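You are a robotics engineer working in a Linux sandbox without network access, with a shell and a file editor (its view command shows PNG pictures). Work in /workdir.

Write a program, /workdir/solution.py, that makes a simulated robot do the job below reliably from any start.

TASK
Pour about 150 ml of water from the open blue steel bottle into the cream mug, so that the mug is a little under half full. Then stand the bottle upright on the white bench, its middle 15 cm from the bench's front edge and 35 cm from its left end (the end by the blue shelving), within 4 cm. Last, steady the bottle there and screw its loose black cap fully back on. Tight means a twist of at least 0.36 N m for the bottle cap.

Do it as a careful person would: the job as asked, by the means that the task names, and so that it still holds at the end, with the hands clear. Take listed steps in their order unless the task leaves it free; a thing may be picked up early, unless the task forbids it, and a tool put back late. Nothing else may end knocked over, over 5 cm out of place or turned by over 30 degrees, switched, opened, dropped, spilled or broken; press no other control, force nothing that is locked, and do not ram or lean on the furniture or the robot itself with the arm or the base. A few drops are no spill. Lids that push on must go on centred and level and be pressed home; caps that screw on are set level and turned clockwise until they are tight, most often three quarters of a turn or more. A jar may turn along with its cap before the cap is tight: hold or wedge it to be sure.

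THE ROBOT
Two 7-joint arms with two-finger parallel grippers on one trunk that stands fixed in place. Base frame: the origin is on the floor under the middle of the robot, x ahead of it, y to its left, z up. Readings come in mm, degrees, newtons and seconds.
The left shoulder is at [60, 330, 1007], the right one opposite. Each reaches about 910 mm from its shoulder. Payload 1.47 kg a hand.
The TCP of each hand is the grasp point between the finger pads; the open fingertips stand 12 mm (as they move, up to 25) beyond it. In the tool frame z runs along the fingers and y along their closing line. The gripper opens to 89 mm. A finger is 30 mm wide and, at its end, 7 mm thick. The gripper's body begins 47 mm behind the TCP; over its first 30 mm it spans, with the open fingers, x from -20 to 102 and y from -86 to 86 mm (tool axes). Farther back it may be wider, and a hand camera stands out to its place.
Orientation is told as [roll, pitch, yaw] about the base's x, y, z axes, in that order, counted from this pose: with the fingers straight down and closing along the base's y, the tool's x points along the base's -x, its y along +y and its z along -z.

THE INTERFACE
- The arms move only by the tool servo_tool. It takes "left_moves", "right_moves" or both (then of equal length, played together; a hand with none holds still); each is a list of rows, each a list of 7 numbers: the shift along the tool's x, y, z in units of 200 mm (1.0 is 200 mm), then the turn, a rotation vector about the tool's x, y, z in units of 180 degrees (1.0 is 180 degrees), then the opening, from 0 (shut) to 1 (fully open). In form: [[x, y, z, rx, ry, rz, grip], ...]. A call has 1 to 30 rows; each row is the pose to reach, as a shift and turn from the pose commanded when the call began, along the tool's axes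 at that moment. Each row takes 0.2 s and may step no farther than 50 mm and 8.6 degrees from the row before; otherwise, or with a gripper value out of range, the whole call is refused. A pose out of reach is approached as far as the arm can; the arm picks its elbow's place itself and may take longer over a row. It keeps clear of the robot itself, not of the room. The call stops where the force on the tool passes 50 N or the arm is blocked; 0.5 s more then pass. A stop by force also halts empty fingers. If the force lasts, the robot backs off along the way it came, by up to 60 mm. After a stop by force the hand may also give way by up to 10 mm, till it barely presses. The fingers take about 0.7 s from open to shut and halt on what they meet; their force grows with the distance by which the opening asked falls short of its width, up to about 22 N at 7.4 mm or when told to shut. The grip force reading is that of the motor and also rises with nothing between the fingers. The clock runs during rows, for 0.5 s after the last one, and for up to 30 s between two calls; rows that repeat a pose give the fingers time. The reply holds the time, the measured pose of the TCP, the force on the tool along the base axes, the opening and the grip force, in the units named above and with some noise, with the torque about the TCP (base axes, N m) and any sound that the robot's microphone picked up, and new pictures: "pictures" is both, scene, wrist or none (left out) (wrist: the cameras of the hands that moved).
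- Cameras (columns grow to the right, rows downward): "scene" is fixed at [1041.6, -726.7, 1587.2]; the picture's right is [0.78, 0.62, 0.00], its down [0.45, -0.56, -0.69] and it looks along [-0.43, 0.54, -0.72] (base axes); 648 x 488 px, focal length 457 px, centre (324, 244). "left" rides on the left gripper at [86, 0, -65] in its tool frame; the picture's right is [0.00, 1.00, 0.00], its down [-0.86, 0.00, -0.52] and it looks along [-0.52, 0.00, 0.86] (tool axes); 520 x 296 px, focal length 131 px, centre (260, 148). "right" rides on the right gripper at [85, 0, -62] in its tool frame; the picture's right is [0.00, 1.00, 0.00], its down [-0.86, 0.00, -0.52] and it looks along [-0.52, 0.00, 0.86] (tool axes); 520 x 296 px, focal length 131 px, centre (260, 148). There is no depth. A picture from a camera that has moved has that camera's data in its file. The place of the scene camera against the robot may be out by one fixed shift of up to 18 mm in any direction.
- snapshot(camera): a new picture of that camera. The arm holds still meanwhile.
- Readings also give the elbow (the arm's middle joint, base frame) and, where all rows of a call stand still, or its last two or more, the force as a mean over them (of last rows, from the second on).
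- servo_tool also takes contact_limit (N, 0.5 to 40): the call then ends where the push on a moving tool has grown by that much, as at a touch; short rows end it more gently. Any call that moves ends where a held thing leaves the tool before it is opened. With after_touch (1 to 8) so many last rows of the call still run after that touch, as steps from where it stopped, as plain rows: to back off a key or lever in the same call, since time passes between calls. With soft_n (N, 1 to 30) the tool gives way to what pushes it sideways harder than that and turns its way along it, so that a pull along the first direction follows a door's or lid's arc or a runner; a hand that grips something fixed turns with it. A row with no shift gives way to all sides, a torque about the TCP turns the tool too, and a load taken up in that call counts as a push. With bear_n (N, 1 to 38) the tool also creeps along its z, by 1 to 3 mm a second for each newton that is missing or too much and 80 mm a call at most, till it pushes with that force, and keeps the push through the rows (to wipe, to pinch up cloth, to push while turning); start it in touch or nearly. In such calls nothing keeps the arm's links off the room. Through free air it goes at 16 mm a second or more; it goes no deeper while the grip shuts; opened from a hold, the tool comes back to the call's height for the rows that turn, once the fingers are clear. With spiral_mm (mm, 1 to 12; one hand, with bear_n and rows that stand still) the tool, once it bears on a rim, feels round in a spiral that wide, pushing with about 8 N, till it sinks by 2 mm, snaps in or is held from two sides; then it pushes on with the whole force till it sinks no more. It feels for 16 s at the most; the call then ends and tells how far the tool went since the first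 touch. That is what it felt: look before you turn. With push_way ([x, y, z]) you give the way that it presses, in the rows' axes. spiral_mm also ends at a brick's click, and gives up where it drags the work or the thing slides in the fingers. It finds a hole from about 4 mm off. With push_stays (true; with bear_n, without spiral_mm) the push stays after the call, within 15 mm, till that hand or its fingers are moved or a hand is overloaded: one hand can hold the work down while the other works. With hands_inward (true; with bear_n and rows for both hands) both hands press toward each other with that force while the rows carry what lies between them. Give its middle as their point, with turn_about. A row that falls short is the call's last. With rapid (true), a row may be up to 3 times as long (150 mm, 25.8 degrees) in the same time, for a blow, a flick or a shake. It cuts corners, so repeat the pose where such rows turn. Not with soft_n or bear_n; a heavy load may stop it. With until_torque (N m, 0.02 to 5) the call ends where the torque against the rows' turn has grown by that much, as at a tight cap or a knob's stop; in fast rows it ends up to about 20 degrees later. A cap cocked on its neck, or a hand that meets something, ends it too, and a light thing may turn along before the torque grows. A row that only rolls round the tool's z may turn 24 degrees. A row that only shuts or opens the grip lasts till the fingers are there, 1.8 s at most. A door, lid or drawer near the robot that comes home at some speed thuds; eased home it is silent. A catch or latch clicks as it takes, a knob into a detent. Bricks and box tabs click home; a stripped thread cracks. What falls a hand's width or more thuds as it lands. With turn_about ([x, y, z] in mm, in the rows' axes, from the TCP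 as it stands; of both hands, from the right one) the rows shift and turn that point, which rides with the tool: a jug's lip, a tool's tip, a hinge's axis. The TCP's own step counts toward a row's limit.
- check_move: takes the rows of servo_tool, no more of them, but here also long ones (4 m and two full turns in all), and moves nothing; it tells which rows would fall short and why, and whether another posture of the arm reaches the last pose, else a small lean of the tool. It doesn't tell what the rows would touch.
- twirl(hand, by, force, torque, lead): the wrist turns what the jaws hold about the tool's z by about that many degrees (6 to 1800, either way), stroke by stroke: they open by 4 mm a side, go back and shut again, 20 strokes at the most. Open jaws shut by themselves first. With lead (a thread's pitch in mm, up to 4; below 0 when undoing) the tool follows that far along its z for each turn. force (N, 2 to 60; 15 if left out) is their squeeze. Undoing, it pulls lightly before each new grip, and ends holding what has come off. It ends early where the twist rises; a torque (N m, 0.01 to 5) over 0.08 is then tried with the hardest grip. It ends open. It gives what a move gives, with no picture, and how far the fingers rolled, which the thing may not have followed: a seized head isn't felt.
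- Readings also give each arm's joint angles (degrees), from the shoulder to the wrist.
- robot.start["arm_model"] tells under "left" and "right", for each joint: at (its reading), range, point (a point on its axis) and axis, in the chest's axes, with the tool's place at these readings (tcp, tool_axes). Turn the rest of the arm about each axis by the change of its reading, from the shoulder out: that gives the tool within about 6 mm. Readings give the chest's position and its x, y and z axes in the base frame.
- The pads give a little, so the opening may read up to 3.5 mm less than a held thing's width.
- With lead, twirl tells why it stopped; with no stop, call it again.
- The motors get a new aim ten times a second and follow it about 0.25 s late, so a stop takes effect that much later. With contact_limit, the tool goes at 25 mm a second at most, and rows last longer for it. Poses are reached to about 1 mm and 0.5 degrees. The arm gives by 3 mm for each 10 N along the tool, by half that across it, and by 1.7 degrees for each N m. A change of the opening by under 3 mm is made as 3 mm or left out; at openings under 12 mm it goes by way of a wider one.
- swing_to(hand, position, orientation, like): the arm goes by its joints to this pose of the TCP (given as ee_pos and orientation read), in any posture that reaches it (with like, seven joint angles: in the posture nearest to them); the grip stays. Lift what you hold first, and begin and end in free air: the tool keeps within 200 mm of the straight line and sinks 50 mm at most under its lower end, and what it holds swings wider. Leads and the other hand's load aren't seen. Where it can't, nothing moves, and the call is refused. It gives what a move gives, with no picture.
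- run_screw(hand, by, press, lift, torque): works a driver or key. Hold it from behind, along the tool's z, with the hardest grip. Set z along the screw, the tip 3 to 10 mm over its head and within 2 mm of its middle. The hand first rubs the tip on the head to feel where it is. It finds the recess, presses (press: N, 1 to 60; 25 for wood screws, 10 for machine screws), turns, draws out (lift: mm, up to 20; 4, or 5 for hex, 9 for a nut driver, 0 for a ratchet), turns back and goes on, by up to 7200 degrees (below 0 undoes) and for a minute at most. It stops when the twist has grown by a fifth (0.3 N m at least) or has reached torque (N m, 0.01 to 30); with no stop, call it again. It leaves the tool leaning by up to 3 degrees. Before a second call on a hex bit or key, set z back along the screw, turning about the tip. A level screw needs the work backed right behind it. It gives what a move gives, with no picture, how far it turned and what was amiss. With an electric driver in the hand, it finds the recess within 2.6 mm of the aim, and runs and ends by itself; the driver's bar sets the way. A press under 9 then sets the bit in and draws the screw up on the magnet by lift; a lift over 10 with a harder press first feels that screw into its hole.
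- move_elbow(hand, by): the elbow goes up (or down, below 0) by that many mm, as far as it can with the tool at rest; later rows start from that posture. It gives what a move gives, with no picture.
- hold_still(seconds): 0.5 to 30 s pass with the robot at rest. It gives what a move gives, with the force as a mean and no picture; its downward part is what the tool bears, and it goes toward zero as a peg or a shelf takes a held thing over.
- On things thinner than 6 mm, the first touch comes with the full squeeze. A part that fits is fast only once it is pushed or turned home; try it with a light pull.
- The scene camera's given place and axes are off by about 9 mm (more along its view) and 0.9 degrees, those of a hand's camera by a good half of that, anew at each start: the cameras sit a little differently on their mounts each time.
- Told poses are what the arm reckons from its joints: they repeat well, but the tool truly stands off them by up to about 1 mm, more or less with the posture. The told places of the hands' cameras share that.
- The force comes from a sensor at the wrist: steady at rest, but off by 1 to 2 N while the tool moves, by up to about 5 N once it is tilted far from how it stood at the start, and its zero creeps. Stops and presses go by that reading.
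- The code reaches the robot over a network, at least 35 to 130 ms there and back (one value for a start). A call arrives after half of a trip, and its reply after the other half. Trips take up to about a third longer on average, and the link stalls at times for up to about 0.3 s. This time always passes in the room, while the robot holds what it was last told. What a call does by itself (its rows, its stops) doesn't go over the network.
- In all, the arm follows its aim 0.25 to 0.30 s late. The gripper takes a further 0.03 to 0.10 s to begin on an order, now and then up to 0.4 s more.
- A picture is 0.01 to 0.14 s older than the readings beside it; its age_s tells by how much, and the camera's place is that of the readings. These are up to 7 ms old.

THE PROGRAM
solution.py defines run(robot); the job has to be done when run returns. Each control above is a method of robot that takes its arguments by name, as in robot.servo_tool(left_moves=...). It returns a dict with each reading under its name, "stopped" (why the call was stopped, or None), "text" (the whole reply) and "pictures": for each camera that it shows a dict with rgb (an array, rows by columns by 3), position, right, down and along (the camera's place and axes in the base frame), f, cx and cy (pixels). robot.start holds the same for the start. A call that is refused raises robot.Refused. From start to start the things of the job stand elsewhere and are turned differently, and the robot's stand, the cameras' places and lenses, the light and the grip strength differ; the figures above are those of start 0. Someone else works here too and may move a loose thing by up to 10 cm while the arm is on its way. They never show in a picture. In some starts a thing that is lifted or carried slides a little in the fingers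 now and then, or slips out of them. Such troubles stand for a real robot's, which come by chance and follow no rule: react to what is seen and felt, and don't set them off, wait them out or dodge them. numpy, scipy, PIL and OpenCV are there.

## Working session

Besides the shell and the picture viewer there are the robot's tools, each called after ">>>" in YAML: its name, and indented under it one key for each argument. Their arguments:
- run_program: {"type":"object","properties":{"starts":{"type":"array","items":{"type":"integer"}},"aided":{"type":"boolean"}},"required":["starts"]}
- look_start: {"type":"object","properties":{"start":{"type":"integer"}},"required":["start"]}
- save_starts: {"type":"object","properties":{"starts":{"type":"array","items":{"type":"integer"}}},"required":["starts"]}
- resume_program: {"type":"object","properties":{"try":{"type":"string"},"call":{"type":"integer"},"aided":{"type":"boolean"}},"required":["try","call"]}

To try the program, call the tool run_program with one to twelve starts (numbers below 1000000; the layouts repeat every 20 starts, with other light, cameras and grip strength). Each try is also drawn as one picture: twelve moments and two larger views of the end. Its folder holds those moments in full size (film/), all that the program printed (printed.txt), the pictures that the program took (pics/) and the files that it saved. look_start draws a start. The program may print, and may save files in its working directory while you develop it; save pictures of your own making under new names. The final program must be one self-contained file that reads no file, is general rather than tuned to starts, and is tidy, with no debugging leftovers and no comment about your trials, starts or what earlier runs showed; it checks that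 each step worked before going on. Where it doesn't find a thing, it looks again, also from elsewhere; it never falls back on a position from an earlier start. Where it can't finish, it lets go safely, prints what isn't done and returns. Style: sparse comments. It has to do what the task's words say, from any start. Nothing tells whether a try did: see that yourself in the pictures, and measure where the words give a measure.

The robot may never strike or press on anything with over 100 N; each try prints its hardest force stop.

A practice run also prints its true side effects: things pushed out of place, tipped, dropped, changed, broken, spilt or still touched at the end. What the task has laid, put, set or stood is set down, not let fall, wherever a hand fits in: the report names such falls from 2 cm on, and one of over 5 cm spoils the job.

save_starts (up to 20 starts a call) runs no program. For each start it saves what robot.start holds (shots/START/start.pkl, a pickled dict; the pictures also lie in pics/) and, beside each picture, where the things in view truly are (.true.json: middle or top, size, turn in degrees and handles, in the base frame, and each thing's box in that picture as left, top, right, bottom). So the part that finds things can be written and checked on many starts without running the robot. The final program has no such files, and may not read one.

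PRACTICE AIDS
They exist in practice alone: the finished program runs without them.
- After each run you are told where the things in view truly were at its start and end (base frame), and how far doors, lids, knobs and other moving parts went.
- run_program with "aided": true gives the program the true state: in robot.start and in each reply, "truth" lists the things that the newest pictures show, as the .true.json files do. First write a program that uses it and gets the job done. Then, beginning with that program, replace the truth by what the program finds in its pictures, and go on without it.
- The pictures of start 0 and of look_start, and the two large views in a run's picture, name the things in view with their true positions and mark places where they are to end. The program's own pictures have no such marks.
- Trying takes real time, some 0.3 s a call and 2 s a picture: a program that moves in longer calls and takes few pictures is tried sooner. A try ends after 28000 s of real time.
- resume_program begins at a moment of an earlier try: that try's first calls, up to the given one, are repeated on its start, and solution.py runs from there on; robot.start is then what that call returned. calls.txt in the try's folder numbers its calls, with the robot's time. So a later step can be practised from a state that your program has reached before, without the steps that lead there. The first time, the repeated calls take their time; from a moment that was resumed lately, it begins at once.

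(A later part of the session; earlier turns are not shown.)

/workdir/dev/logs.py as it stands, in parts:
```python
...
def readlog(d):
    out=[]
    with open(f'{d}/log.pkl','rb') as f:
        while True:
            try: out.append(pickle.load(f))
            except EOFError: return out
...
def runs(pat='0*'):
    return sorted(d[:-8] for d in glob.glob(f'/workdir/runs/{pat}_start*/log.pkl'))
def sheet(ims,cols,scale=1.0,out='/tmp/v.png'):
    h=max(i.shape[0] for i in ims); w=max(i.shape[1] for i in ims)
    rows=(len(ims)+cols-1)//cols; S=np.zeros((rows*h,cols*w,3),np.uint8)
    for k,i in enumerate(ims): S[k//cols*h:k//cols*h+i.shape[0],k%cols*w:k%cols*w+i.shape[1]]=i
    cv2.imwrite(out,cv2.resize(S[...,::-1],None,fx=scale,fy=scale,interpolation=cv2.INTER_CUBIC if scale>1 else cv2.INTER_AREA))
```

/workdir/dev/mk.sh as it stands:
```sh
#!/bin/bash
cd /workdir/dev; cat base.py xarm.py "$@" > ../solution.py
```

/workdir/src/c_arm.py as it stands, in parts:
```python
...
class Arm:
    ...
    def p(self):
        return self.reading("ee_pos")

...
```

```bash
cd /workdir; cat src/b_plan.py src/c_arm.py src/d_water.py src/e_truth.py src/z_dev.py
```

```text
# ---------------------------------------------------------------- planning

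def shortfall(value, good, least):
    """A cost that is 0 from good on, grows to 1 at least and is endless below that."""
    return np.where(value < least, np.inf, np.clip((good - value) / (good - least), 0, 1) ** 2)


class Routes:
    """Many possible motions of one arm, played through together, each with its cost, choices and named poses."""

    def __init__(self, kin, q, cost=None, notes=None):
        self.kin, self.q = kin, np.atleast_2d(q)
        self.cost = np.zeros(len(self.q)) if cost is None else cost
        self.notes = notes or {}

    def __getitem__(self, key):
        return self.notes[key]

    def pose(self, name):
        return self[name + " place"], self[name + " axes"]

    def pick(self, index):
        return Routes(self.kin, self.q[index], self.cost[index], {k: v[index] for k, v in self.notes.items()})

    def best(self, count=None):
        order = np.argsort(self.cost)[:count]
        order = order[np.isfinite(self.cost[order])]
        if not len(order):
            raise Setback("there is no safe way for the arm")
        return self.pick(order)

    def choice(self):
        """The cheapest route alone."""
        routes = self.best(1)
        routes.cost, routes.notes = routes.cost[0], {k: v[0] for k, v in routes.notes.items()}
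        return routes

    def branch(self, **options):
        combos = np.array(list(itertools.product(*options.values())), float)
        routes = self.pick(np.repeat(np.arange(len(self.q)), len(combos)))
        routes.notes.update(zip(options, np.tile(combos, (len(self.q), 1)).T))
        return routes

    def mark(self, name, p, R):
        count = len(self.q)
        self.notes[name + " place"] = np.broadcast_to(p, (count, 3))
        self.notes[name + " axes"] = np.broadcast_to(R, (count, 3, 3))

    def strain(self, q, room, load):
        p, R, links = self.kin.links(q)
        margin = np.minimum(q - self.kin.low, self.kin.high - q).min(axis=1)
        span = np.linalg.norm(links[:, 2, :3] - self.kin.point[1], axis=1)
        folded = np.linalg.norm(p - 60 * R[..., 2] - links[:, 0, :3], axis=1)
        return (shortfall(margin, 25, 4) + shortfall(650 - span, 25, 2) + shortfall(folded, 240, 180)
                + shortfall(room.clearance(links[:, 1:]), 40, 8)
                + shortfall(room.clearance(carried(load, p, R)), 18, 1))

    def move(self, name, p, R, room, load, steps):
        """A straight move of the tool."""
        self.mark(name, p, R)
        p0, R0, _, _ = self.kin.forward(self.q)
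        spin = logrot(R @ R0.swapaxes(1, 2))
        shares = np.arange(1, steps + 1) / steps
        return self.follow([(p0 + s * (p - p0), rotvec(s * spin) @ R0) for s in shares], room, load)

    def follow(self, poses, room, load):
        worst = np.zeros(len(self.q))
        for p, R in poses:
            q, missed = self.kin.solve(self.q, p, R, 3)
            jump = np.abs(q - self.q).max(axis=1)
            cost = self.strain(q, room, load) + shortfall(50 - jump, 25, 0) + np.where(missed > 2, np.inf, 0)
            self.q, worst = q, np.maximum(worst, cost)
            self.cost = self.cost + jump / 1000
        self.cost = self.cost + worst
        return self.best()

    def enter(self, p, R, room, load):
        """A swing by the joints to the pose, into each kind of posture that reaches it."""
        self.mark("entry", p, R)
        routes = self.branch(upper=(-50, 0, 50), fore=(-150, -90, -30, 0, 30, 90, 150))
        p, R = routes.pose("entry")
        kin, start = self.kin, routes.q
        aim = bearing(p - 200 * R[..., 2] - kin.point[0]) * np.sign(kin.axis[0, 2])
        seed = np.zeros_like(start) + (0, 15, 0, 75, 0, 55, 0)
        seed[:, 0], seed[:, 2], seed[:, 4] = aim - 0.7 * routes["upper"], routes["upper"], routes["fore"]
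        seed = np.where(((routes["upper"] == 0) & (routes["fore"] == 0))[:, None], start, seed)
        _, tR, _, axes = kin.forward(seed)
        roll = np.sum(np.cross(tR[..., 1], R[..., 1]) * axes[:, 6], axis=1)
        seed[:, 6] += np.degrees(np.arctan2(roll, np.sum(tR[..., 1] * R[..., 1], axis=1)))
        q, missed = kin.solve(seed, p, R, 16)
        routes.q = routes.notes["posture"] = wrap(q)
        routes.cost = routes.cost + np.where(missed > 1, np.inf, routes.strain(routes.q, room, load))
        routes.notes["start"] = start
        routes = routes.best()
        start, sweep = routes["start"], routes.q - routes["start"]
        free = []
        for share in np.arange(10) / 10:
            tp, tR, links = kin.links(start + share * sweep)
            free.append(room.clearance(np.concatenate([links[:, 1:], carried(load, tp, tR)], axis=1)))
        least = np.minimum(25, free[0] - 3)
        routes.cost += shortfall(np.min(free, axis=0), least + 45, least) + np.abs(sweep).max(axis=1) / 600
        routes.cost += shortfall(180 - np.abs(routes.q[:, 2]), 100, 0)
        return routes.best()


class Hold:
    """How the bottle sits in a hand that grips it from the side, camera up: foot and axis in the tool frame."""

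    def __init__(self, foot, axis=X):
        self.foot, self.axis = np.array(foot, float), axis
        side = unit(np.cross(Y, axis))
        self.frame = np.column_stack([side, np.cross(axis, side), axis])
        body = [(0, 0, z, r) for z, r in ((40, 38), (70, 38), (100, 38), (140, 38), (170, 30), (200, 23))]
        body = np.vstack([np.c_[ring(BOTTLE_R - 8, 8, 10), np.full(10, 9.0)], body])
        self.balls = np.vstack([hand_balls(2 * BOTTLE_R), carried(body, self.foot, self.frame)])

    def upright(self, place, yaw):
        """The tool's pose that has the bottle upright with its foot at place."""
        level = self.frame.T
        R = turn(UP, yaw - bearing(level[:, 2])) @ level
        return place - apply(R, self.foot), R

    def pouring(self, side):
        """Tilts and tool poses of a roll about the fingers' axis, for yaw 0 and a mug at the origin.

        The lip comes to just short of the mug's middle, as low as hand and bottle allow.
        """
        rolls = np.arange(0.0, 125.0)
        R = self.upright(np.zeros(3), 0.0)[1] @ turn(UP, side * rolls)
        axis = R @ self.axis
        tilts = np.degrees(np.arccos(np.clip(axis[:, 2], -1, 1)))
        toward = unit(at_height(np.vstack([axis[1:2], axis[1:]]), 0))
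        downhill = toward * axis[:, 2:] - UP * np.sin(np.radians(tilts))[:, None]
        lip = R @ self.foot + BOTTLE_H * axis + LIP_R * downhill
        p = -np.interp(tilts, (0, 50), (120, 12))[:, None] * toward - lip + (MUG_H + 25) * UP
        balls = carried(self.balls, p, R)
        rise = (CARRY_LOW + balls[..., 3] - balls[..., 2]).max(axis=1).clip(0)
        for _, radius, height in posts_of("mug", None):
            beside = np.maximum(np.hypot(balls[..., 0], balls[..., 1]) - radius, 0)
            reach = (balls[..., 3] + 15) ** 2 - beside ** 2
            need = np.where(reach > 0, height + np.sqrt(reach.clip(0)) - balls[..., 2], 0)
            rise = np.maximum(rise, need.max(axis=1))
        z = (p[:, 2] + rise - 2.0 * np.abs(rolls[:, None] - rolls)).max(axis=1)
        return tilts, at_height(p, z), R


# ---------------------------------------------------------------- the arms

class Link:
    """The robot, and its newest readings."""

    def __init__(self, robot):
        self.robot, self.last = robot, robot.start

    def call(self, name, **arguments):
        try:
            reply = getattr(self.robot, name)(**arguments)
        except self.robot.Refused as refusal:
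            raise Setback(f"{name} was refused: {refusal}") from None
        self.last = {**self.last, **reply}
        trace(name, arguments, reply)
        return reply


class Arm:
    def __init__(self, link, hand):
        self.link, self.hand, self.opening = link, hand, 1.0
        start = link.robot.start
        self.kin = Kinematics(start["arm_model"][hand], np.array(start["chest position"], float))
        self.shoulder = self.kin.point[0]
        self.home = self.shoulder + (300, 120 * np.sign(self.shoulder[1]), 170)

    def reading(self, name):
        return np.array(self.link.last[f"{self.hand}_{name}"], float)

    @property
    def p(self):
        return self.reading("ee_pos")

    @property
    def R(self):
        return from_rpy(self.reading("orientation"))

    @property
    def gap(self):
        return float(self.reading("finger_gap"))

    def routes(self):
        return Routes(self.kin, self.reading("joint angles"))

    def balls(self, q=None):
        p, R, links = self.kin.links((self.reading("joint angles") if q is None else q)[None])
        return np.vstack([links[0], carried(hand_balls(self.gap), p[0], R[0])])

    def servo(self, poses, **options):
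        p0, R0 = self.p, self.R
        rows = [[*(R0.T @ (p - p0) / 200).tolist(), *(logrot(R0.T @ R) / np.pi).tolist(), self.opening]
                for p, R in poses]
        return self.link.call("servo_tool", **{self.hand + "_moves": rows}, **options)

    def follow(self, poses):
        for first in range(0, len(poses), 30):
            stopped = self.servo(poses[first:first + 30])["stopped"]
            if stopped:
                raise Setback(f"the {self.hand} arm was stopped: {stopped}")
        p, R = poses[-1]
        if np.linalg.norm(self.p - p) > 8 or np.linalg.norm(logrot(R.T @ self.R)) > 0.07:
            raise Setback(f"the {self.hand} arm fell short")

    def line(self, p, R, mm, deg):
        """Rows along a straight way that start and end gently."""
        p0, R0 = self.p, self.R
        spin = logrot(R0.T @ R)
        count = math.ceil(1.3 * max(np.linalg.norm(p - p0) / mm, np.degrees(np.linalg.norm(spin)) / deg, 0.1))
        t = np.arange(1, count + 1) / count
        return [(p0 + s * (p - p0), R0 @ rotvec(s * spin)) for s in t - 0.3 * np.sin(2 * np.pi * t) / (2 * np.pi)]

    def move(self, p, R=None, mm=30.0, deg=6.0):
        self.follow(self.line(p, self.R if R is None else R, mm, deg))

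    def touch(self, p, limit):
        """Go toward p till something is met; tells whether it was."""
        p0, R = self.p, self.R
        count = int(np.clip(np.linalg.norm(p - p0) / 2, 1, 30))
        poses = [(p0 + (p - p0) * (i + 1) / count, R) for i in range(count)]
        return bool(self.servo(poses, contact_limit=limit)["stopped"])

    def grip(self, opening):
        self.opening = opening
        self.servo([(self.p, self.R)] * 2)

    def swing(self, posture):
        """To a posture along the straight way in the joints, in short swings; a refused stage is left out."""
        start = self.reading("joint angles")
        count = math.ceil((np.abs(posture - start).max() - 4) / 40)
        for stage in range(1, count + 1):
            q = start + (posture - start) * stage / count
            p, R, _, _ = self.kin.forward(q[None])
            try:
                reply = self.link.call("swing_to", hand=self.hand, position=p[0].tolist(),
                                       orientation=to_rpy(R[0]), like=q.tolist())
            except Setback:
                if stage == count:
                    raise
                continue
            if reply["stopped"]:
                raise Setback(f"the {self.hand} arm was stopped: {reply['stopped']}")

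    def weigh(self, seconds=0.5):
        """The downward load on the tool in N, with the sensor's offset."""
        return -self.link.call("hold_still", seconds=seconds)[self.hand + "_mean force"][2]


# ---------------------------------------------------------------- the water

class Water:
    """How much has left the bottle, from weighings and from the flow that its shape allows at each tilt.

    Each hypothesis is a first fill and a flow factor. The force sensor's zero creeps, and its
    reading jumps a little with each move; a Kalman filter follows both under every hypothesis.
    """
    EMPTY_N, N_PER_ML = 1.6, 0.00981
    FLOW = 0.35                  # ml/s at 1 mm of head over the lip
    CREEP, JUMP, NOISE = 0.015, 0.12, 0.025
    HEADS = np.arange(0.0, 36.0)

    def __init__(self, weight, time):
        fill, factor = np.meshgrid(np.arange(-150.0, 151.0, 2.0), np.linspace(-0.5, 0.5, 7))
        self.score = -0.5 * ((fill / 40) ** 2 + (factor / 0.25) ** 2).ravel()
        self.fill = (fill.ravel() + (weight - self.EMPTY_N) / self.N_PER_ML).clip(0)
        self.rate = self.FLOW * np.exp(factor.ravel())
        self.level, self.time = self.fill.copy(), time
        self.offsets = np.zeros((len(self.fill), 2))
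        self.offsets[:, 0] = -self.N_PER_ML * self.level
        self.cov = np.diag([100.0, self.JUMP ** 2])

    @classmethod
    def holds(cls, tilt, heads):
        """The volume in the bottle when the water stands so many mm over its lip."""
        z = np.arange(4.0, BOTTLE_H, 2.0)
        radius = np.interp(z, (150, 188), (34.0, LIP_R))
        s, c = math.sin(math.radians(tilt)), math.cos(math.radians(tilt))
        x = np.clip((np.asarray(heads)[..., None] - LIP_R * s + (BOTTLE_H - z) * c) / s / radius, -1, 1)
        return np.sum(radius ** 2 * (np.pi / 2 + np.arcsin(x) + x * np.sqrt(1 - x * x)), axis=-1) / 500

    def flow(self, tilt):
        return self.rate * np.interp(self.level, self.holds(tilt, self.HEADS), self.HEADS) ** 1.5

    def run(self, until, tilt, to_tilt=None):
        """Let the water run up to a time, at a steady or evenly changing tilt."""
        span = max(until - self.time, 0.0)
        count = max(1, math.ceil(span / 0.1))
        for share in (np.arange(count) + 0.5) / count:
            now = tilt if to_tilt is None else tilt + share * (to_tilt - tilt)
            self.level = (self.level - self.flow(max(now, 5.0)) * span / count).clip(0)
        self.time += span
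        self.cov[0, 0] += self.CREEP ** 2 * span

    def moved(self):
        self.offsets[:, 1] = 0
        self.cov = np.diag([self.cov[0, 0], self.JUMP ** 2])

    def weighed(self, load):
        miss = load - self.N_PER_ML * self.level - self.offsets.sum(axis=1)
        spread = self.cov.sum() + self.NOISE ** 2
        gain = self.cov.sum(axis=1) / spread
        self.score -= 5 * np.log1p(miss ** 2 / spread / 9)
        self.offsets += miss[:, None] * gain
        self.cov -= np.outer(gain, gain) * spread

    def mean(self, values):
        return float(np.average(values, weights=np.exp(self.score - self.score.max())))

    @property
    def poured(self):
        return self.mean(self.fill - self.level)

    def tilt_for(self, flow, caution):
        """The tilt that gives this flow, should there be caution deviations more water than thought."""
        level = self.mean(self.level)
        level += caution * math.sqrt(self.mean((self.level - level) ** 2))
        head = (flow / self.mean(self.rate)) ** (2 / 3)
        tilts = np.arange(116.0, 40.0, -2.0)
        return float(np.interp(level, [self.holds(t, head) for t in tilts], tilts))


# ---------------------------------------------------------------- aided eyes (development only)
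import pickle
NAMES = {"bottle": "steel water bottle", "mug": "mug", "cap": "bottle cap"}


class Eyes:
    def __init__(self, link, arms):
        self.link, self.arms, self.log, self.truth = link, arms, [], {}
        self.keep("start", link.robot.start)

    def keep(self, tag, reply):
        for t in reply.get("truth", []):
            self.truth[t["name"]] = t
        entry = dict(tag=tag, pictures=reply["pictures"], truth=reply.get("truth", []), known=dict(self.truth),
                     state={k: v for k, v in self.link.last.items() if k not in ("pictures", "truth", "text")})
        with open("log.pkl", "ab") as f:
            pickle.dump(entry, f)
        return entry

    def look(self, camera, tag):
        return self.keep(tag, self.link.call("snapshot", camera=camera))

    def centre(self, name):
        t = self.truth.get(NAMES[name])
        return None if t is None else np.array(t["centre"], float)

    def bench(self):
        b = self.truth["white bench front"]
        bench = Bench(np.zeros(3), b["yaw"] + 90)
        return Bench(np.array(b["top"]) - 135 * bench.u - 570 * bench.v, bench.yaw)

    def find(self, name):
        c = self.centre(name)
        t = self.truth.get(NAMES[name])
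        if t is None or t["tilt"] > 8 or abs(t["foot_top_z"][0] - BENCH_Z) > 6:
            note("not standing", t)
            return None
        return at_height(c, BENCH_Z)

    def in_hand(self, name, arm):
        c = arm.R.T @ (self.centre(name) - arm.p)
        note("   in hand", name, c.round(1), "tilt", self.truth[NAMES[name]]["tilt"], "gap", arm.gap)
        return c



def note(*words):
    with open("notes.txt", "a") as f:
        print(*[np.round(w, 1) if isinstance(w, (np.ndarray, float)) else w for w in words], file=f)


def trace(name, arguments, reply):
    with open("trace.txt", "a") as f:
        print(name, {k: v for k, v in arguments.items() if "moves" not in k and k not in ("like", "position", "orientation")}, reply.get("time"),
              *[(h[0], reply.get(h + "_ee_pos"), reply.get(h + "_force"), reply.get(h + "_finger_gap")) for h in HANDS],
              reply.get("stopped") or "", [l for l in reply.get("text", "").split("\n") if "sound" in l or "heard" in l] or "", file=f)
```

```bash
cd /workdir; cat src/f_job.py; cat dev/logs.py dev/lay.py; cat src/mk.sh src/mkx.sh
```

```text
# ---------------------------------------------------------------- the job

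POUR_HOLD, STEADY_HOLD = Hold((-118, 0, 0)), Hold((-92, 0, 0))
STAND_OFF = 85.0
CAP_GRIP_Z = 26.5               # TCP over the cap's lower edge
SEATED_DEPTH = 11.5
OPEN_HAND = hand_balls(FULL_GAP)
CAP_HAND = np.vstack([hand_balls(2 * CAP_R + 20), np.c_[ring(CAP_R - 8, 17, 6), np.full(6, 9.0)]])


class Job:
    def __init__(self, robot):
        self.link = Link(robot)
        self.arms = [Arm(self.link, hand) for hand in HANDS]
        self.eyes = Eyes(self.link, self.arms)
        self.bench, self.places = None, {}
        self.poured, self.hold, self.weight = 0.0, None, None

    @property
    def time(self):
        return self.link.last["time"]

    @property
    def spot(self):
        return self.bench.point(*SPOT)

    def other(self, arm):
        return self.arms[arm is self.arms[0]]

    def room(self, arm, *without, alone=False):
        posts = [post for name, p in self.places.items() if name not in without for post in posts_of(name, p)]
        balls = self.other(arm).balls()
        return Room(self.bench, posts, balls[:1] if alone else balls)

    # ---- free motion

    def rise(self, arm):
        if arm.p[2] < HOVER_Z - 10:
            arm.move(at_height(arm.p, HOVER_Z))

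    def go(self, arm, plan):
        arm.swing(plan["posture"])
        arm.move(*plan.pose("entry"))

    def park(self, arm):
        if apart(arm.p, arm.home) > 20:
            routes = arm.routes().branch(yaw=range(0, 360, 45))
            self.go(arm, routes.enter(arm.home, tool_axes(routes["yaw"]), self.room(arm), OPEN_HAND).choice())

    # ---- looking round

    def tour(self, arm, centre):
        """Pictures from several sides and heights round a place."""
        out = float(bearing(centre - arm.shoulder))
        stops = [((-20, 0, 60), 110, 100), ((30, 60, 0), 140, 125), ((30, -50, 50), 180, 135),
                 ((-10, -60, -10), 215, 105), ((20, 50, 20), 250, 115)]
        poses = [(centre + turn(UP, out) @ shift, tool_axes(out + yaw, dip)) for shift, yaw, dip in stops]
        room = self.room(arm)
        routes = arm.routes().enter(*poses[0], room, OPEN_HAND)
        reached = poses[:1]
        for pose in poses[1:]:
            with contextlib.suppress(Setback):
                routes = routes.best().move("stop", *pose, room, OPEN_HAND, 4)
                reached.append(pose)
        self.go(arm, routes.choice())
        views = []
        note("tour", arm.hand, len(reached))
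        for pose in reached:
            arm.move(*pose, mm=38, deg=6.5)
            views.append(self.eyes.look(arm.hand, "tour"))
        return views

    def survey(self):
        centres = [at_height(arm.p + 130 * unit(arm.p - arm.shoulder), HOVER_Z) for arm in self.arms]
        for arm, centre in zip(self.arms, centres):
            self.park(self.other(arm))
            self.tour(arm, centre)
        self.eyes.look("scene", "survey")
        self.bench = self.eyes.bench()
        self.places = {name: self.eyes.find(name) for name in NAMES}
        note("survey", self.time, *self.places.values())

    # ---- routes

    def to_bottle(self, routes, arm, hold, alone=False):
        bottle = self.places["bottle"]
        room, near = self.room(arm, alone=alone), self.room(arm, "bottle", alone=alone)
        routes = routes.branch(grasp=bearing(bottle - arm.shoulder) + np.arange(-120, 121, 15))
        p, R = hold.upright(bottle, routes["grasp"])
        routes = routes.enter(at_height(p - STAND_OFF * R[..., 2], HOVER_Z), R, room, OPEN_HAND)
        p, R = routes.pose("entry")
        routes = routes.move("before", at_height(p, BENCH_Z - hold.foot[0]), R, room, OPEN_HAND, 5)
        return routes.move("grasp", *hold.upright(bottle, routes["grasp"]), near, OPEN_HAND, 2).best(60)

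    def carry(self, routes, name, place, yaw, hold, room, steps):
        """Up to one of two heights, and across at that height."""
        routes.notes.update({name + " to": np.broadcast_to(place, (len(routes.q), 3)), name + " yaw": yaw})
        routes = routes.branch(height=(CARRY_LOW, CARRY_HIGH))
        routes.cost += 0.2 * (routes["height"] > CARRY_LOW)
        p, R, _, _ = routes.kin.forward(routes.q)
        foot = at_height(p + R @ hold.foot, BENCH_Z + routes["height"])
        routes = routes.move(name + " lift", *hold.upright(foot, bearing(R[..., 2])), room, hold.balls, 1)
        foot = at_height(routes[name + " to"], BENCH_Z + routes["height"])
        return routes.move(name, *hold.upright(foot, routes[name + " yaw"]), room, hold.balls, steps)

    def to_mug(self, routes, arm, hold, alone=False):
        room, mug = self.room(arm, "bottle", alone=alone), self.places["mug"]
        routes = routes.branch(side=(-1, 1), swivel=np.arange(-90, 91, 22.5))
        routes.notes["yaw"] = bearing(routes.kin.forward(routes.q)[1][..., 2]) + routes["swivel"]
        tilts, places, axes = (np.array(both) for both in zip(hold.pouring(-1), hold.pouring(1)))

        def pose(routes, i):
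            side, about = (routes["side"] > 0).astype(int), turn(UP, routes["yaw"])
            return mug + apply(about, places[side, i]), about @ axes[side, i]

        p, R = pose(routes, 0)
        routes = self.carry(routes, "beside", p + R @ hold.foot, routes["yaw"], hold, room, 7).best(400)
        routes = routes.move("ready", *pose(routes, 0), room, hold.balls, 1)
        routes.notes["upright"] = routes.q
        routes = routes.follow([pose(routes, i) for i in range(10, 101, 10)], room, hold.balls).best(40)
        routes.q = routes["upright"]
        return routes

    def to_spot(self, routes, arm, hold, alone=False):
        room = self.room(arm, "bottle", alone=alone)
        routes = routes.branch(stand=bearing(self.spot - arm.shoulder) + np.arange(-75, 76, 15))
        routes = self.carry(routes, "over", self.spot, routes["stand"], hold, room, 9).best(80)
        routes = routes.move("down", *hold.upright(self.spot, routes["stand"]), room, OPEN_HAND, 1)
        p, R = routes.pose("down")
        routes = routes.move("away", p - STAND_OFF * R[..., 2], R, room, OPEN_HAND, 2)
        p, R = routes.pose("away")
        return routes.move("up", at_height(p, HOVER_Z), R, room, OPEN_HAND, 4)

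    def to_cap(self, routes, arm, alone=False):
        cap, room = self.places["cap"], self.room(arm, "cap", alone=alone)
        routes = routes.branch(yaw=np.arange(-180, 180, 20))
        above = cap + 0.25 * (arm.shoulder - cap)
        routes = routes.enter(at_height(above, HOVER_Z), tool_axes(routes["yaw"]), room, CAP_HAND)
        routes = routes.move("above", cap + 265 * UP, tool_axes(routes["yaw"]), room, CAP_HAND, 3)
        routes.notes["aloft"] = routes.q
        routes = routes.move("cap", cap + (CAP_GRIP_Z + 15) * UP, tool_axes(routes["yaw"]), room, CAP_HAND, 6)
        routes.q = routes["aloft"]
        routes = routes.best(40).branch(swivel=np.arange(-90, 91, 45))
        aside = at_height(arm.home + 0.3 * (self.places["bottle"] - arm.home), HOVER_Z)
        return routes.move("aside", aside, tool_axes(routes["yaw"] + routes["swivel"]), room, CAP_HAND, 8).best(40)

    def to_neck(self, routes, arm, alone=False):
        neck, room = self.places["bottle"] + BOTTLE_H * UP, self.room(arm, "cap", "bottle", alone=alone)
        routes = routes.branch(swivel=np.arange(-120, 121, 20))
        routes.notes["yaw"] = bearing(-routes.kin.forward(routes.q)[1][..., 0]) + routes["swivel"]
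        R = tool_axes(routes["yaw"])
        look = neck + 35 * unit(at_height(arm.shoulder - neck, 0)) - 15 * R[..., 0] + 80 * UP
        routes = routes.move("look", look, R, room, CAP_HAND, 8)
        routes = routes.move("neck", neck + (CAP_GRIP_Z + 12) * UP, tool_axes(routes["yaw"]), room, CAP_HAND, 2)
        routes.cost += 0.3 * shortfall(175 - np.abs(routes.q[:, 6]), 110, 0)
        return routes

    def to_steady(self, arm, capping, alone=False):
        """Routes to a low grip on the bottle that leave room for the other arm in its capping posture."""
        routes = self.to_bottle(arm.routes(), arm, STEADY_HOLD, alone)
        room = Room(self.bench, [], self.other(arm).balls(capping.q[0]))
        routes.cost += routes.strain(routes.q, room, OPEN_HAND)
        return routes

    def cheapest(self, plan_of):
        plans = []
        for arm in self.arms:
            try:
                plans.append((plan_of(arm), arm))
            except Setback:
                continue
        note("   costs", [(arm.hand, round(float(plan.cost), 2)) for plan, arm in plans])
        if not plans:
            raise Setback("neither arm has a safe way")
        return min(plans, key=lambda pair: pair[0].cost)

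    # ---- the bottle

    def grip_bottle(self, arm, plan, hold):
        """Come up to the bottle in steps, looking at each, and shut the fingers. Returns the empty hand's load."""
        arm.grip(1.0)
        self.go(arm, plan)
        self.eyes.look(arm.hand, "hover")
        self.expect("bottle", 25)
        loads = []
        for back in (STAND_OFF, 55, 28, 0):
            p, R = hold.upright(self.places["bottle"], plan["grasp"])
            arm.move(p - back * R[:, 2], R, mm=30 if back == STAND_OFF else 12)
            loads.append(arm.weigh())
            self.eyes.look(arm.hand, f"approach {back:.0f}")
            self.expect("bottle", 25 if back == STAND_OFF else 6)
        arm.grip(0.0)
        if abs(arm.gap - 2 * BOTTLE_R + 1.5) > 4:
            raise Setback("the fingers missed the bottle")
        return np.mean(loads)

    def expect(self, name, within):
        place = self.eyes.find(name)
        if place is None:
            raise Setback(f"the {name} is not in sight")
        shift, self.places[name] = apart(place, self.places[name]), place
        if shift > within:
            note("   MOVED", name, shift, self.time)
            raise Setback(f"the {name} has moved")

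    def take_bottle(self, to_pour):
        hold = POUR_HOLD

        def plan_of(arm, alone=True):
            routes = self.to_bottle(arm.routes(), arm, hold, alone)
            if to_pour:
                routes = self.to_mug(routes, arm, hold, alone)
            return self.to_spot(routes, arm, hold, alone).choice()

        arm = self.cheapest(plan_of)[1]
        self.park(self.other(arm))
        plan = plan_of(arm, False)
        note("take", arm.hand, plan.cost, plan["grasp"], plan["posture"])
        tare = self.grip_bottle(arm, plan, hold)
        self.hold = hold
        loads = []
        for step in (12, 8, 8):
            arm.move(arm.p + step * UP, mm=10)
            loads.append(arm.weigh())
        self.weight = np.mean(loads) - tare
        note("weight", round(self.weight, 2) * 100, loads, tare)
        self.check_hold(arm)
        if np.ptp(loads) > 0.7 or self.weight < 2.5 or abs(self.hold.foot[0] - hold.foot[0]) > 12:
            raise Setback("the bottle slid in the fingers")
        return arm

    def check_hold(self, arm):
        self.eyes.look(arm.hand, "held")
        c = self.eyes.in_hand("bottle", arm)
        if abs(arm.gap - 2 * BOTTLE_R + 1.5) > 4:
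            raise Setback("the bottle has left the hand")
        self.hold = Hold(c - X * BOTTLE_H / 2)

    def bring_to_mug(self, arm):
        for _ in range(3):
            plan = self.to_spot(self.to_mug(arm.routes(), arm, self.hold), arm, self.hold).choice()
            note("to mug", plan.cost, plan["side"], plan["yaw"], plan.pose("beside")[0])
            for name in ("beside lift", "beside", "ready"):
                arm.move(*plan.pose(name), mm=20, deg=4)
            self.check_hold(arm)
            try:
                self.expect("mug", 12)
                return plan
            except Setback:
                continue
        raise Setback("the mug does not stay in sight")

    def pour(self, arm):
        plan = self.bring_to_mug(arm)
        tilts, places, axes = self.hold.pouring(plan["side"])
        about, mug = turn(UP, plan["yaw"]), self.places["mug"]
        water, wanted, before = Water(self.weight, self.time), POUR_ML - self.poured, self.poured
        record = []

        def tilt():
            return math.degrees(math.acos(min((arm.R @ self.hold.axis)[2], 1.0)))

        def pose(angle):
            at = np.interp(angle, tilts, np.arange(len(tilts)))
            i = min(int(at), len(tilts) - 2)
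            R = axes[i] @ turn(UP, plan["side"] * (at - i))
            return mug + about @ (places[i] + (at - i) * (places[i + 1] - places[i])), about @ R

        def tip_to(angle, pace):
            start = tilt()
            steps = np.linspace(start, angle, math.ceil(abs(angle - start) / pace + 1e-6) + 1)[1:]
            try:
                arm.follow([pose(a) for a in steps])
            finally:
                water.run(self.time - 0.25 - 0.2 * len(steps), start)
                water.run(self.time - 0.25, start, tilt())
                water.moved()
                record.append(("move", self.time, start, tilt(), len(steps)))
                self.poured = before + water.poured

        def weigh():
            load = arm.weigh()
            water.run(self.time - 0.25, tilt())
            water.weighed(load)
            record.append(("weigh", self.time, tilt(), load, water.poured))

        tip_to(40, 4)
        self.eyes.look(arm.hand, "tilted"); self.eyes.in_hand("bottle", arm)
        rest = water.tilt_for(0, 3) - 4
        tip_to(rest, 3)
        self.eyes.look(arm.hand, "tilted"); self.eyes.in_hand("bottle", arm)
        for _ in range(3):
            for nudge in (-1, 1):
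                weigh()
                tip_to(tilt() + nudge, 3)
            if wanted - water.poured < 6:
                break
            for _ in range(60):
                weigh()
                flow, missing = water.mean(water.flow(tilt())), wanted - water.poured
                if missing < 0.9 * flow + 1 or tilt() > 112:
                    break
                step = water.tilt_for(np.clip(missing / 2.5, 5, 14), 1) - tilt()
                if step > 0.9 and (record[-2][0] == "weigh" or flow < 2):
                    tip_to(tilt() + min(step, 3.5), 4)
            tip_to(min(tilt(), water.tilt_for(0, 0)) - 8, 4)
            for nudge in (-1, 1):
                weigh()
                tip_to(tilt() + nudge, 3)
        self.eyes.look(arm.hand, "tilted"); self.eyes.in_hand("bottle", arm)
        for i in range(6):
            weigh(); tip_to(tilt() + (-1) ** (i + 1), 3)
        tip_to(0, 4)
        pickle.dump(dict(weight=self.weight, record=record, hand=arm.hand, side=plan["side"]), open("pour.pkl", "wb"))
        note("poured", self.poured, "fill", water.mean(water.fill), "prior", (self.weight - 1.6) / 0.00981,
             "rate", 100 * water.mean(water.rate), self.time)
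        self.weight -= water.poured * Water.N_PER_ML
        self.check_hold(arm)

    def stand_bottle(self, arm):
        plan = self.to_spot(arm.routes(), arm, self.hold).choice()
        note("to spot", plan.cost, plan["stand"], plan.pose("over")[0])
        arm.move(*plan.pose("over lift"), mm=20, deg=4)
        arm.move(*plan.pose("over"), mm=20, deg=4)
        self.check_hold(arm)
        p, R = self.hold.upright(self.spot, plan["stand"])
        arm.move(p + 20 * UP, R, mm=15)
        self.set_down(arm, p)

    def set_down(self, arm, p):
        if not arm.touch(p - 15 * UP, 3):
            raise Setback("the bottle did not meet the bench")
        note("down", arm.p - p, self.time)
        self.places["bottle"] = at_height(arm.p + arm.R @ self.hold.foot, BENCH_Z)
        self.let_go(arm)
        self.eyes.look(arm.hand, "stood")
        self.rise(arm)
        self.expect("bottle", 15)

    def let_go(self, arm):
        arm.grip(1.0)
        self.hold = None
        arm.move(arm.p - STAND_OFF * arm.R[:, 2], mm=15)

    # ---- the cap

    def take_cap(self):
        def plan_of(arm, alone=True):
            plan = self.to_neck(self.to_cap(arm.routes(), arm, alone), arm, alone).choice()
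            if alone:
                plan.cost += self.to_steady(self.other(arm), plan, True).choice().cost
            return plan

        arm = self.cheapest(plan_of)[1]
        self.park(self.other(arm))
        plan = plan_of(arm, False)
        note("cap", arm.hand, plan.cost, plan["posture"])
        arm.grip(0.75)
        self.go(arm, plan)
        R = plan.pose("cap")[1]
        for height in (265, 130, 65, CAP_GRIP_Z):
            arm.move(self.places["cap"] + height * UP, R, mm=30 if height > 100 else 15)
            self.eyes.look(arm.hand, f"cap {height:.0f}")
            self.expect("cap", 20 if height > 60 else 4)
        arm.grip(0.0)
        if abs(arm.gap - 2 * CAP_R + 0.5) > 3:
            raise Setback("the fingers missed the cap")
        arm.move(arm.p + 30 * UP, mm=15)
        self.eyes.look(arm.hand, "cap held"); self.eyes.in_hand("cap", arm)
        arm.move(*plan.pose("above"))
        arm.move(*plan.pose("aside"))
        self.eyes.look(arm.hand, "cap held"); self.eyes.in_hand("cap", arm)
        return arm, plan

    def screw_cap(self, arm, plan):
        other = self.other(arm)
        del self.places["cap"]
        way = self.to_steady(other, plan).choice()
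        note("steady", way.cost, way["grasp"], way["posture"])
        self.grip_bottle(other, way, STEADY_HOLD)
        aside = arm.p, arm.R
        plan = self.to_neck(arm.routes(), arm).choice()
        note("neck", plan.cost, plan["yaw"], plan.q)
        self.eyes.look(other.hand, "steadied")
        R = plan.pose("neck")[1]
        neck = self.eyes.find("bottle") + BOTTLE_H * UP
        arm.move(*plan.pose("look"))
        self.eyes.look(arm.hand, "neck")
        c = self.eyes.in_hand("cap", arm) + CAP_H / 2 * UP
        target = neck - R @ c
        arm.move(target + 12 * UP, R, mm=15)
        arm.move(target + 4 * UP, R, mm=5)
        self.eyes.look(arm.hand, "neck over"); self.eyes.look(other.hand, "neck over side")
        still = [(arm.p, arm.R)] * 12
        arm.servo(still, bear_n=6)
        note("pressed", arm.p - target, self.time)
        if target[2] - arm.p[2] < 7:
            arm.move(target + 3 * UP, R, mm=5)
            reply = arm.servo([(arm.p, arm.R)] * 12, bear_n=6, spiral_mm=3)
            note("spiral", arm.p - target, arm.reading("force"), reply["stopped"], self.time)
            arm.link.call("servo_tool", **{arm.hand + "_moves": [[0.0] * 7] * 6}, soft_n=1)
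            note("soft", arm.p - target, arm.reading("force"), arm.reading("orientation"), self.time)
        self.eyes.look(other.hand, "seated side")
        for _ in range(2):
            reply = self.link.call("twirl", hand=arm.hand, by=720, force=20, torque=0.58, lead=4)
            note("twirl", arm.p - target, reply["stopped"], reply.get("fingers rolled"), reply.get("strokes"), arm.gap,
                 reply.get("sound"), self.time)
        self.eyes.look(other.hand, "tight side")
        arm.opening = arm.gap / FULL_GAP
        arm.move(arm.p + 25 * UP, mm=12)
        arm.move(*plan.pose("look"))
        self.eyes.look(arm.hand, "capped")
        arm.move(*aside)
        self.let_go(other)
        self.eyes.look(other.hand, "done")
        self.rise(other)
        self.eyes.look("scene", "done")
        note("end", self.eyes.truth["bottle cap"], self.time)

    def recover(self):
        for arm in self.arms:
            self.eyes.look(arm.hand, "recover")
            if arm.p[2] < HOVER_Z - 10:
                if abs(arm.R[2, 2]) < 0.5:
                    if arm.opening < 0.5 and arm.gap > 30:
                        arm.touch(arm.p - 50 * UP, 3)
                    self.let_go(arm)
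                    self.eyes.look(arm.hand, "recover")
                self.rise(arm)
                self.eyes.look(arm.hand, "recover")
        self.eyes.look("scene", "recover")
        self.places = {name: self.eyes.find(name) for name in NAMES}
        note("now", *self.places.values())
        return all(p is not None for p in self.places.values())

    def do(self):
        self.survey()
        stood = False
        for _ in range(5):
            try:
                if not stood:
                    arm = self.take_bottle(self.poured < 135)
                    if self.poured < 135:
                        self.pour(arm)
                    self.stand_bottle(arm)
                    stood = True
                self.screw_cap(*self.take_cap())
                return
            except Setback as setback:
                note("SETBACK", setback, self.time)
                if not self.recover():
                    return


def run(robot):
    Job(robot).do()
import pickle
def readlog(d):
    out=[]
    with open(f'{d}/log.pkl','rb') as f:
        while True:
            try: out.append(pickle.load(f))
            except EOFError: return out
import glob,numpy as np,cv2
def runs(pat='0*'):
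    return sorted(d[:-8] for d in glob.glob(f'/workdir/runs/{pat}_start*/log.pkl'))
def sheet(ims,cols,scale=1.0,out='/tmp/v.png'):
    h=max(i.shape[0] for i in ims); w=max(i.shape[1] for i in ims)
    rows=(len(ims)+cols-1)//cols; S=np.zeros((rows*h,cols*w,3),np.uint8)
    for k,i in enumerate(ims): S[k//cols*h:k//cols*h+i.shape[0],k%cols*w:k%cols*w+i.shape[1]]=i
    cv2.imwrite(out,cv2.resize(S[...,::-1],None,fx=scale,fy=scale,interpolation=cv2.INTER_CUBIC if scale>1 else cv2.INTER_AREA))
import pickle,json,glob,numpy as np
def load(i):
    s=pickle.load(open(f'/workdir/shots/{i}/start.pkl','rb'))
    T={}
    for f in sorted(glob.glob(f'/workdir/shots/{i}/pics/*.true.json')):
        for t in json.load(open(f))['things']: T[t['name']]=t
    if 'bottle cap' not in T:
        c,u,v=bench(T); T['bottle cap']={'centre':list(c+70*u+450*v+[0,0,9])}
    return s,T
def bench(T):
    b=T['white bench front']; a=np.radians(b['yaw']); v=np.array([np.cos(a),np.sin(a),0]); u=np.array([-v[1],v[0],0])
    c=np.array(b['top'])-135*u-570*v
    return c,u,v
if __name__=='__main__':
  for i in range(20):
    s,T=load(i); c,u,v=bench(T)
    print(i,'corner',c[:2].round(),'goal',(c+150*u+350*v)[:2].round(),'bottle',T['steel water bottle']['centre'][:2],'mug',T['mug']['centre'][:2],T['mug']['yaw'],'cap',T['bottle cap']['centre'][:2],'L',s['left_ee_pos'],'R',s['right_ee_pos'], s['chest position'])
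#!/bin/bash
cd /workdir/src; cat a_geom.py b_plan.py c_arm.py d_water.py e_truth.py f_job.py z_dev.py > ../solution.py
#!/bin/bash
# experiment build: parts + embedded arm model + experiment file
cd /workdir/src
python3 - "$@" <<'P'
import sys,pickle
m=pickle.load(open('/workdir/shots/0/start.pkl','rb'))['arm_model']
s=open('/workdir/solution.py').read() if 0 else ''.join(open(f).read() for f in sys.argv[1:-1])
s+=f"\nMODEL={m!r}\n"+open(sys.argv[-1]).read()
open('/workdir/solution.py','w').write(s)
P
```

```bash
cd /workdir/dev; cat > v1.py <<'E'
import sys
from logs import *
L=readlog(sys.argv[1])
print([ (i,e['tag'],list(e['pictures'])) for i,e in enumerate(L)])
ims=[p['rgb'] for e in L if e['tag'] in sys.argv[2].split(',') for k,p in e['pictures'].items() if k!='scene']
sheet(ims,3,1.0)
E
python3 v1.py ../runs/012_start5 start,tour; python3 -c "
from logs import *
L=readlog('../runs/012_start5')
for k,t in L[-1]['known'].items(): print(k,{a:b for a,b in t.items() if a!='name'})
"
```

```text
[(0, 'start', ['scene', 'right', 'left']), (1, 'tour', ['left']), (2, 'tour', ['left']), (3, 'tour', ['left']), (4, 'tour', ['left']), (5, 'tour', ['left']), (6, 'tour', ['right']), (7, 'tour', ['right']), (8, 'tour', ['right']), (9, 'tour', ['right']), (10, 'tour', ['right']), (11, 'survey', ['scene']), (12, 'hover', ['left']), (13, 'approach 85', ['left']), (14, 'approach 55', ['left']), (15, 'approach 28', ['left']), (16, 'approach 0', ['left']), (17, 'held', ['left']), (18, 'held', ['left']), (19, 'tilted', ['left']), (20, 'tilted', ['left']), (21, 'tilted', ['left']), (22, 'held', ['left']), (23, 'held', ['left']), (24, 'stood', ['left']), (25, 'cap 265', ['left']), (26, 'cap 130', ['left']), (27, 'cap 65', ['left']), (28, 'cap 26', ['left']), (29, 'cap held', ['left']), (30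, 'cap held', ['left']), (31, 'recover', ['scene'])]
steel water bottle {'centre': [701.0, 198.0, 866.0], 'size': [76.0, 76.0, 213.0], 'yaw': 169.0, 'tilt': 0, 'foot_top_z': [760.0, 973.0]}
mug {'centre': [622.0, -129.0, 807.0], 'size': [116.0, 78.0, 95.0], 'yaw': 29.0, 'tilt': 0, 'foot_top_z': [760.0, 855.0], 'handles': [[668.0, -103.0, 815.0]]}
white bench front {'top': [685.0, -20.0, 760.0], 'size': [1100.0, 230.0], 'yaw': -90.0}
bottle cap {'centre': [462.0, 374.0, 1082.0], 'size': [46.0, 46.0, 18.0], 'yaw': 1.0, 'tilt': 0, 'foot_top_z': [1073.0, 1091.0]}
nail brush {'centre': [855.0, 200.0, 777.0], 'size': [95.0, 36.0, 34.0], 'yaw': -66.0, 'tilt': 0, 'foot_top_z': [760.0, 794.0]}
detector switch {'centre': [918.0, 50.0, 796.0], 'handles': [[917.0, 50.0, 796.0]], 'moves': 'slides', 'axis': [0.0, -1.0, 0.0], 'now': 0.0, 'shut_open': [0.0, 16.0]}
sticker backing card {'centre': [865.0, 60.0, 761.0], 'size': [100.0, 50.0, 1.0], 'yaw': -90.0, 'tilt': 0, 'foot_top_z': [760.0, 761.0]}
pen {'centre': [860.0, -60.0, 765.0], 'size': [142.0, 12.0, 10.0], 'yaw': -10.0, 'tilt': 0, 'foot_top_z': [760.0, 770.0]}
sponge {'centre': [858.0, 340.0, 776.0], 'corners': [[900.0, 374.0, 763.0], [843.0, 391.0, 763.0], [816.0, 306.0, 777.0], [874.0, 288.0, 763.0]], 'top_z': 792.0}
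needle detector {'centre': [1050.0, 200.0, 792.0], 'size': [420.0, 250.0, 64.0], 'yaw': -90.0, 'tilt': 0, 'foot_top_z': [760.0, 823.0]}
bundle ticket {'centre': [1020.0, -75.0, 760.0], 'size': [127.0, 76.0, 1.0], 'yaw': 0.0, 'tilt': 0, 'foot_top_z': [760.0, 761.0]}
detector test piece {'centre': [890.0, 470.0, 764.0], 'size': [85.0, 54.0, 8.0], 'yaw': -10.0, 'tilt': 0, 'foot_top_z': [760.0, 768.0]}
boot upper {'centre': [919.0, -281.0, 827.0], 'size': [295.0, 120.0, 134.0], 'yaw': -86.0, 'tilt': 0, 'foot_top_z': [760.0, 894.0]}
boot tongue {'centre': [914.0, -283.0, 868.0], 'handles': [[911.0, -271.0, 906.0]], 'moves': 'turns', 'axis': [1.0, 0.07, 0.0], 'pivot': [919.0, -320.0, 823.0], 'now': -0.0, 'shut_open': [0.0, 75.0]}
red arrow sticker {'centre': [865.0, 60.0, 761.0], 'size': [4.0, 7.0, 0.0], 'yaw': -90.0, 'tilt': 0, 'foot_top_z': [761.0, 762.0]}
crepe rubber block {'centre': [1050.0, 480.0, 769.0], 'size': [50.0, 50.0, 18.0], 'yaw': -78.0, 'tilt': 0, 'foot_top_z': [760.0, 778.0]}
```

View /tmp/v.png

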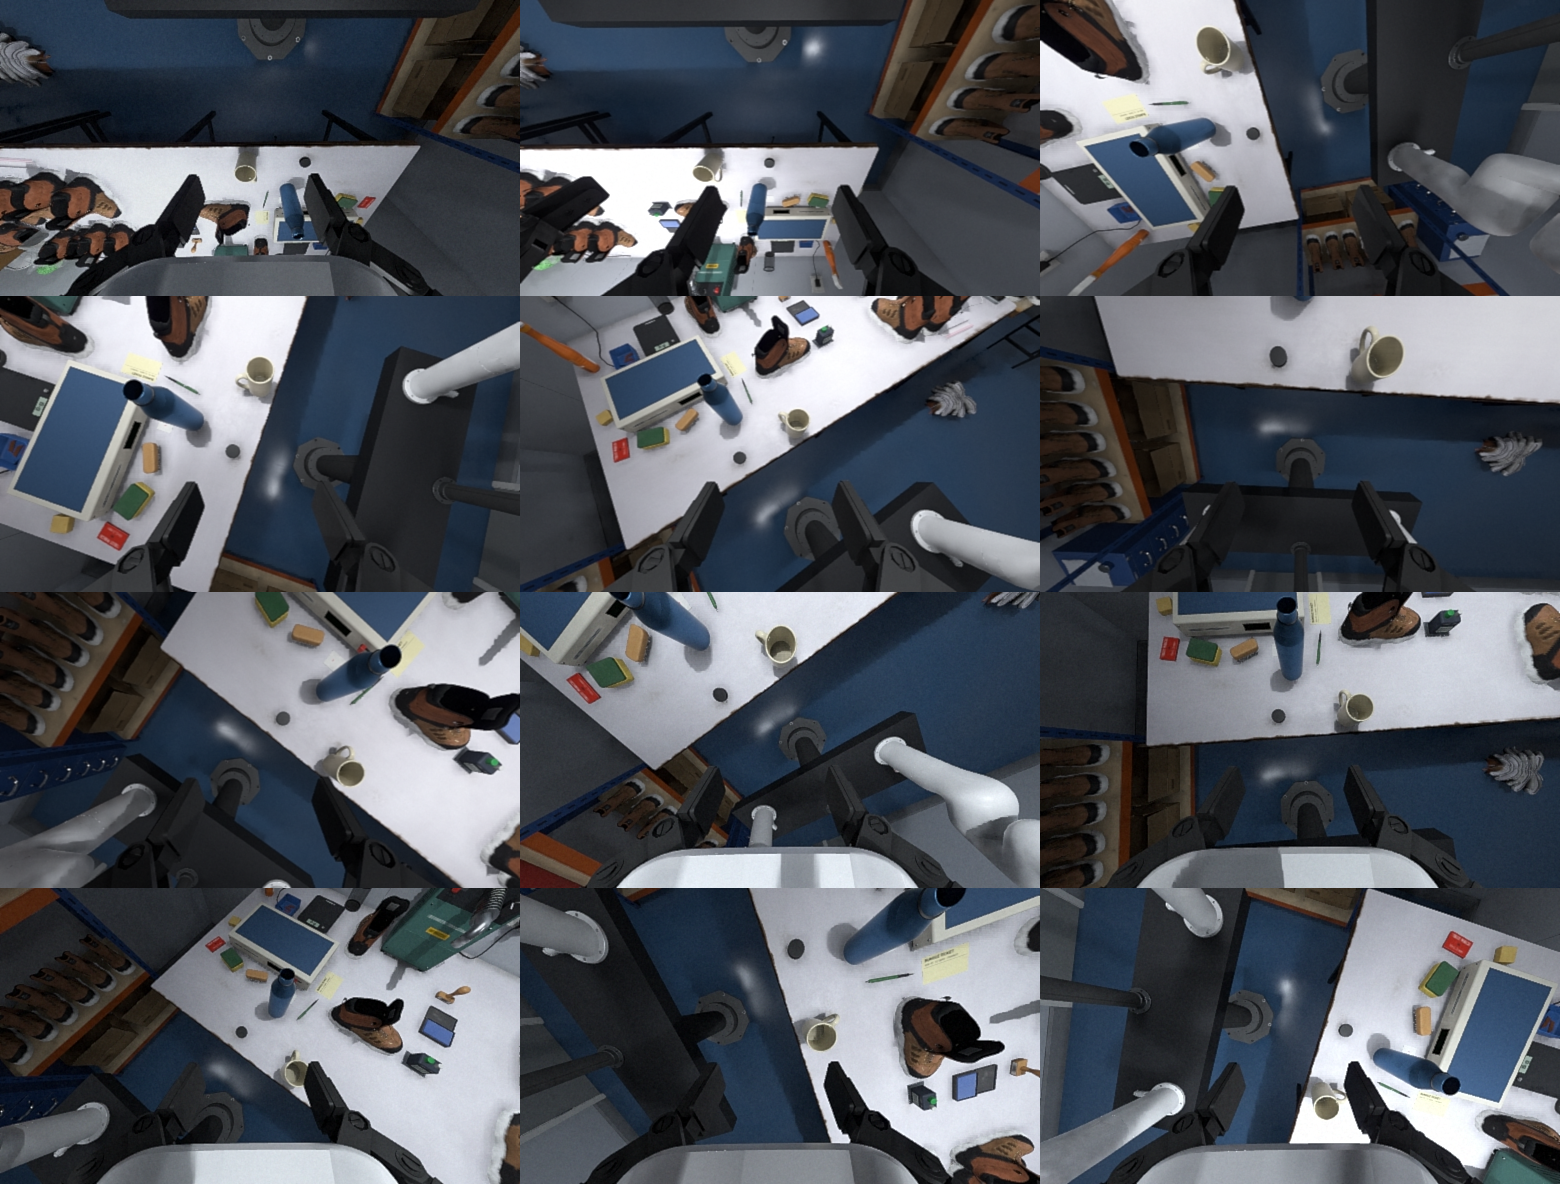

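```bash
cd /workdir/dev; cat > v2.py <<'E'
import sys
from logs import *
ims=[]
for d in runs('01[124]'):
    L=readlog(d)
    T=[e for e in L if e['tag']=='tour']
    if len(T)<5: continue
    ims.append(list(T[2]['pictures'].values())[0]['rgb'].copy())
    cv2.putText(ims[-1],d.split('/')[-1],(5,290),0,0.6,(255,255,0),2)
sheet(ims[:24],4,0.9)
E
python3 v2.py
```

```text
(no output)
```

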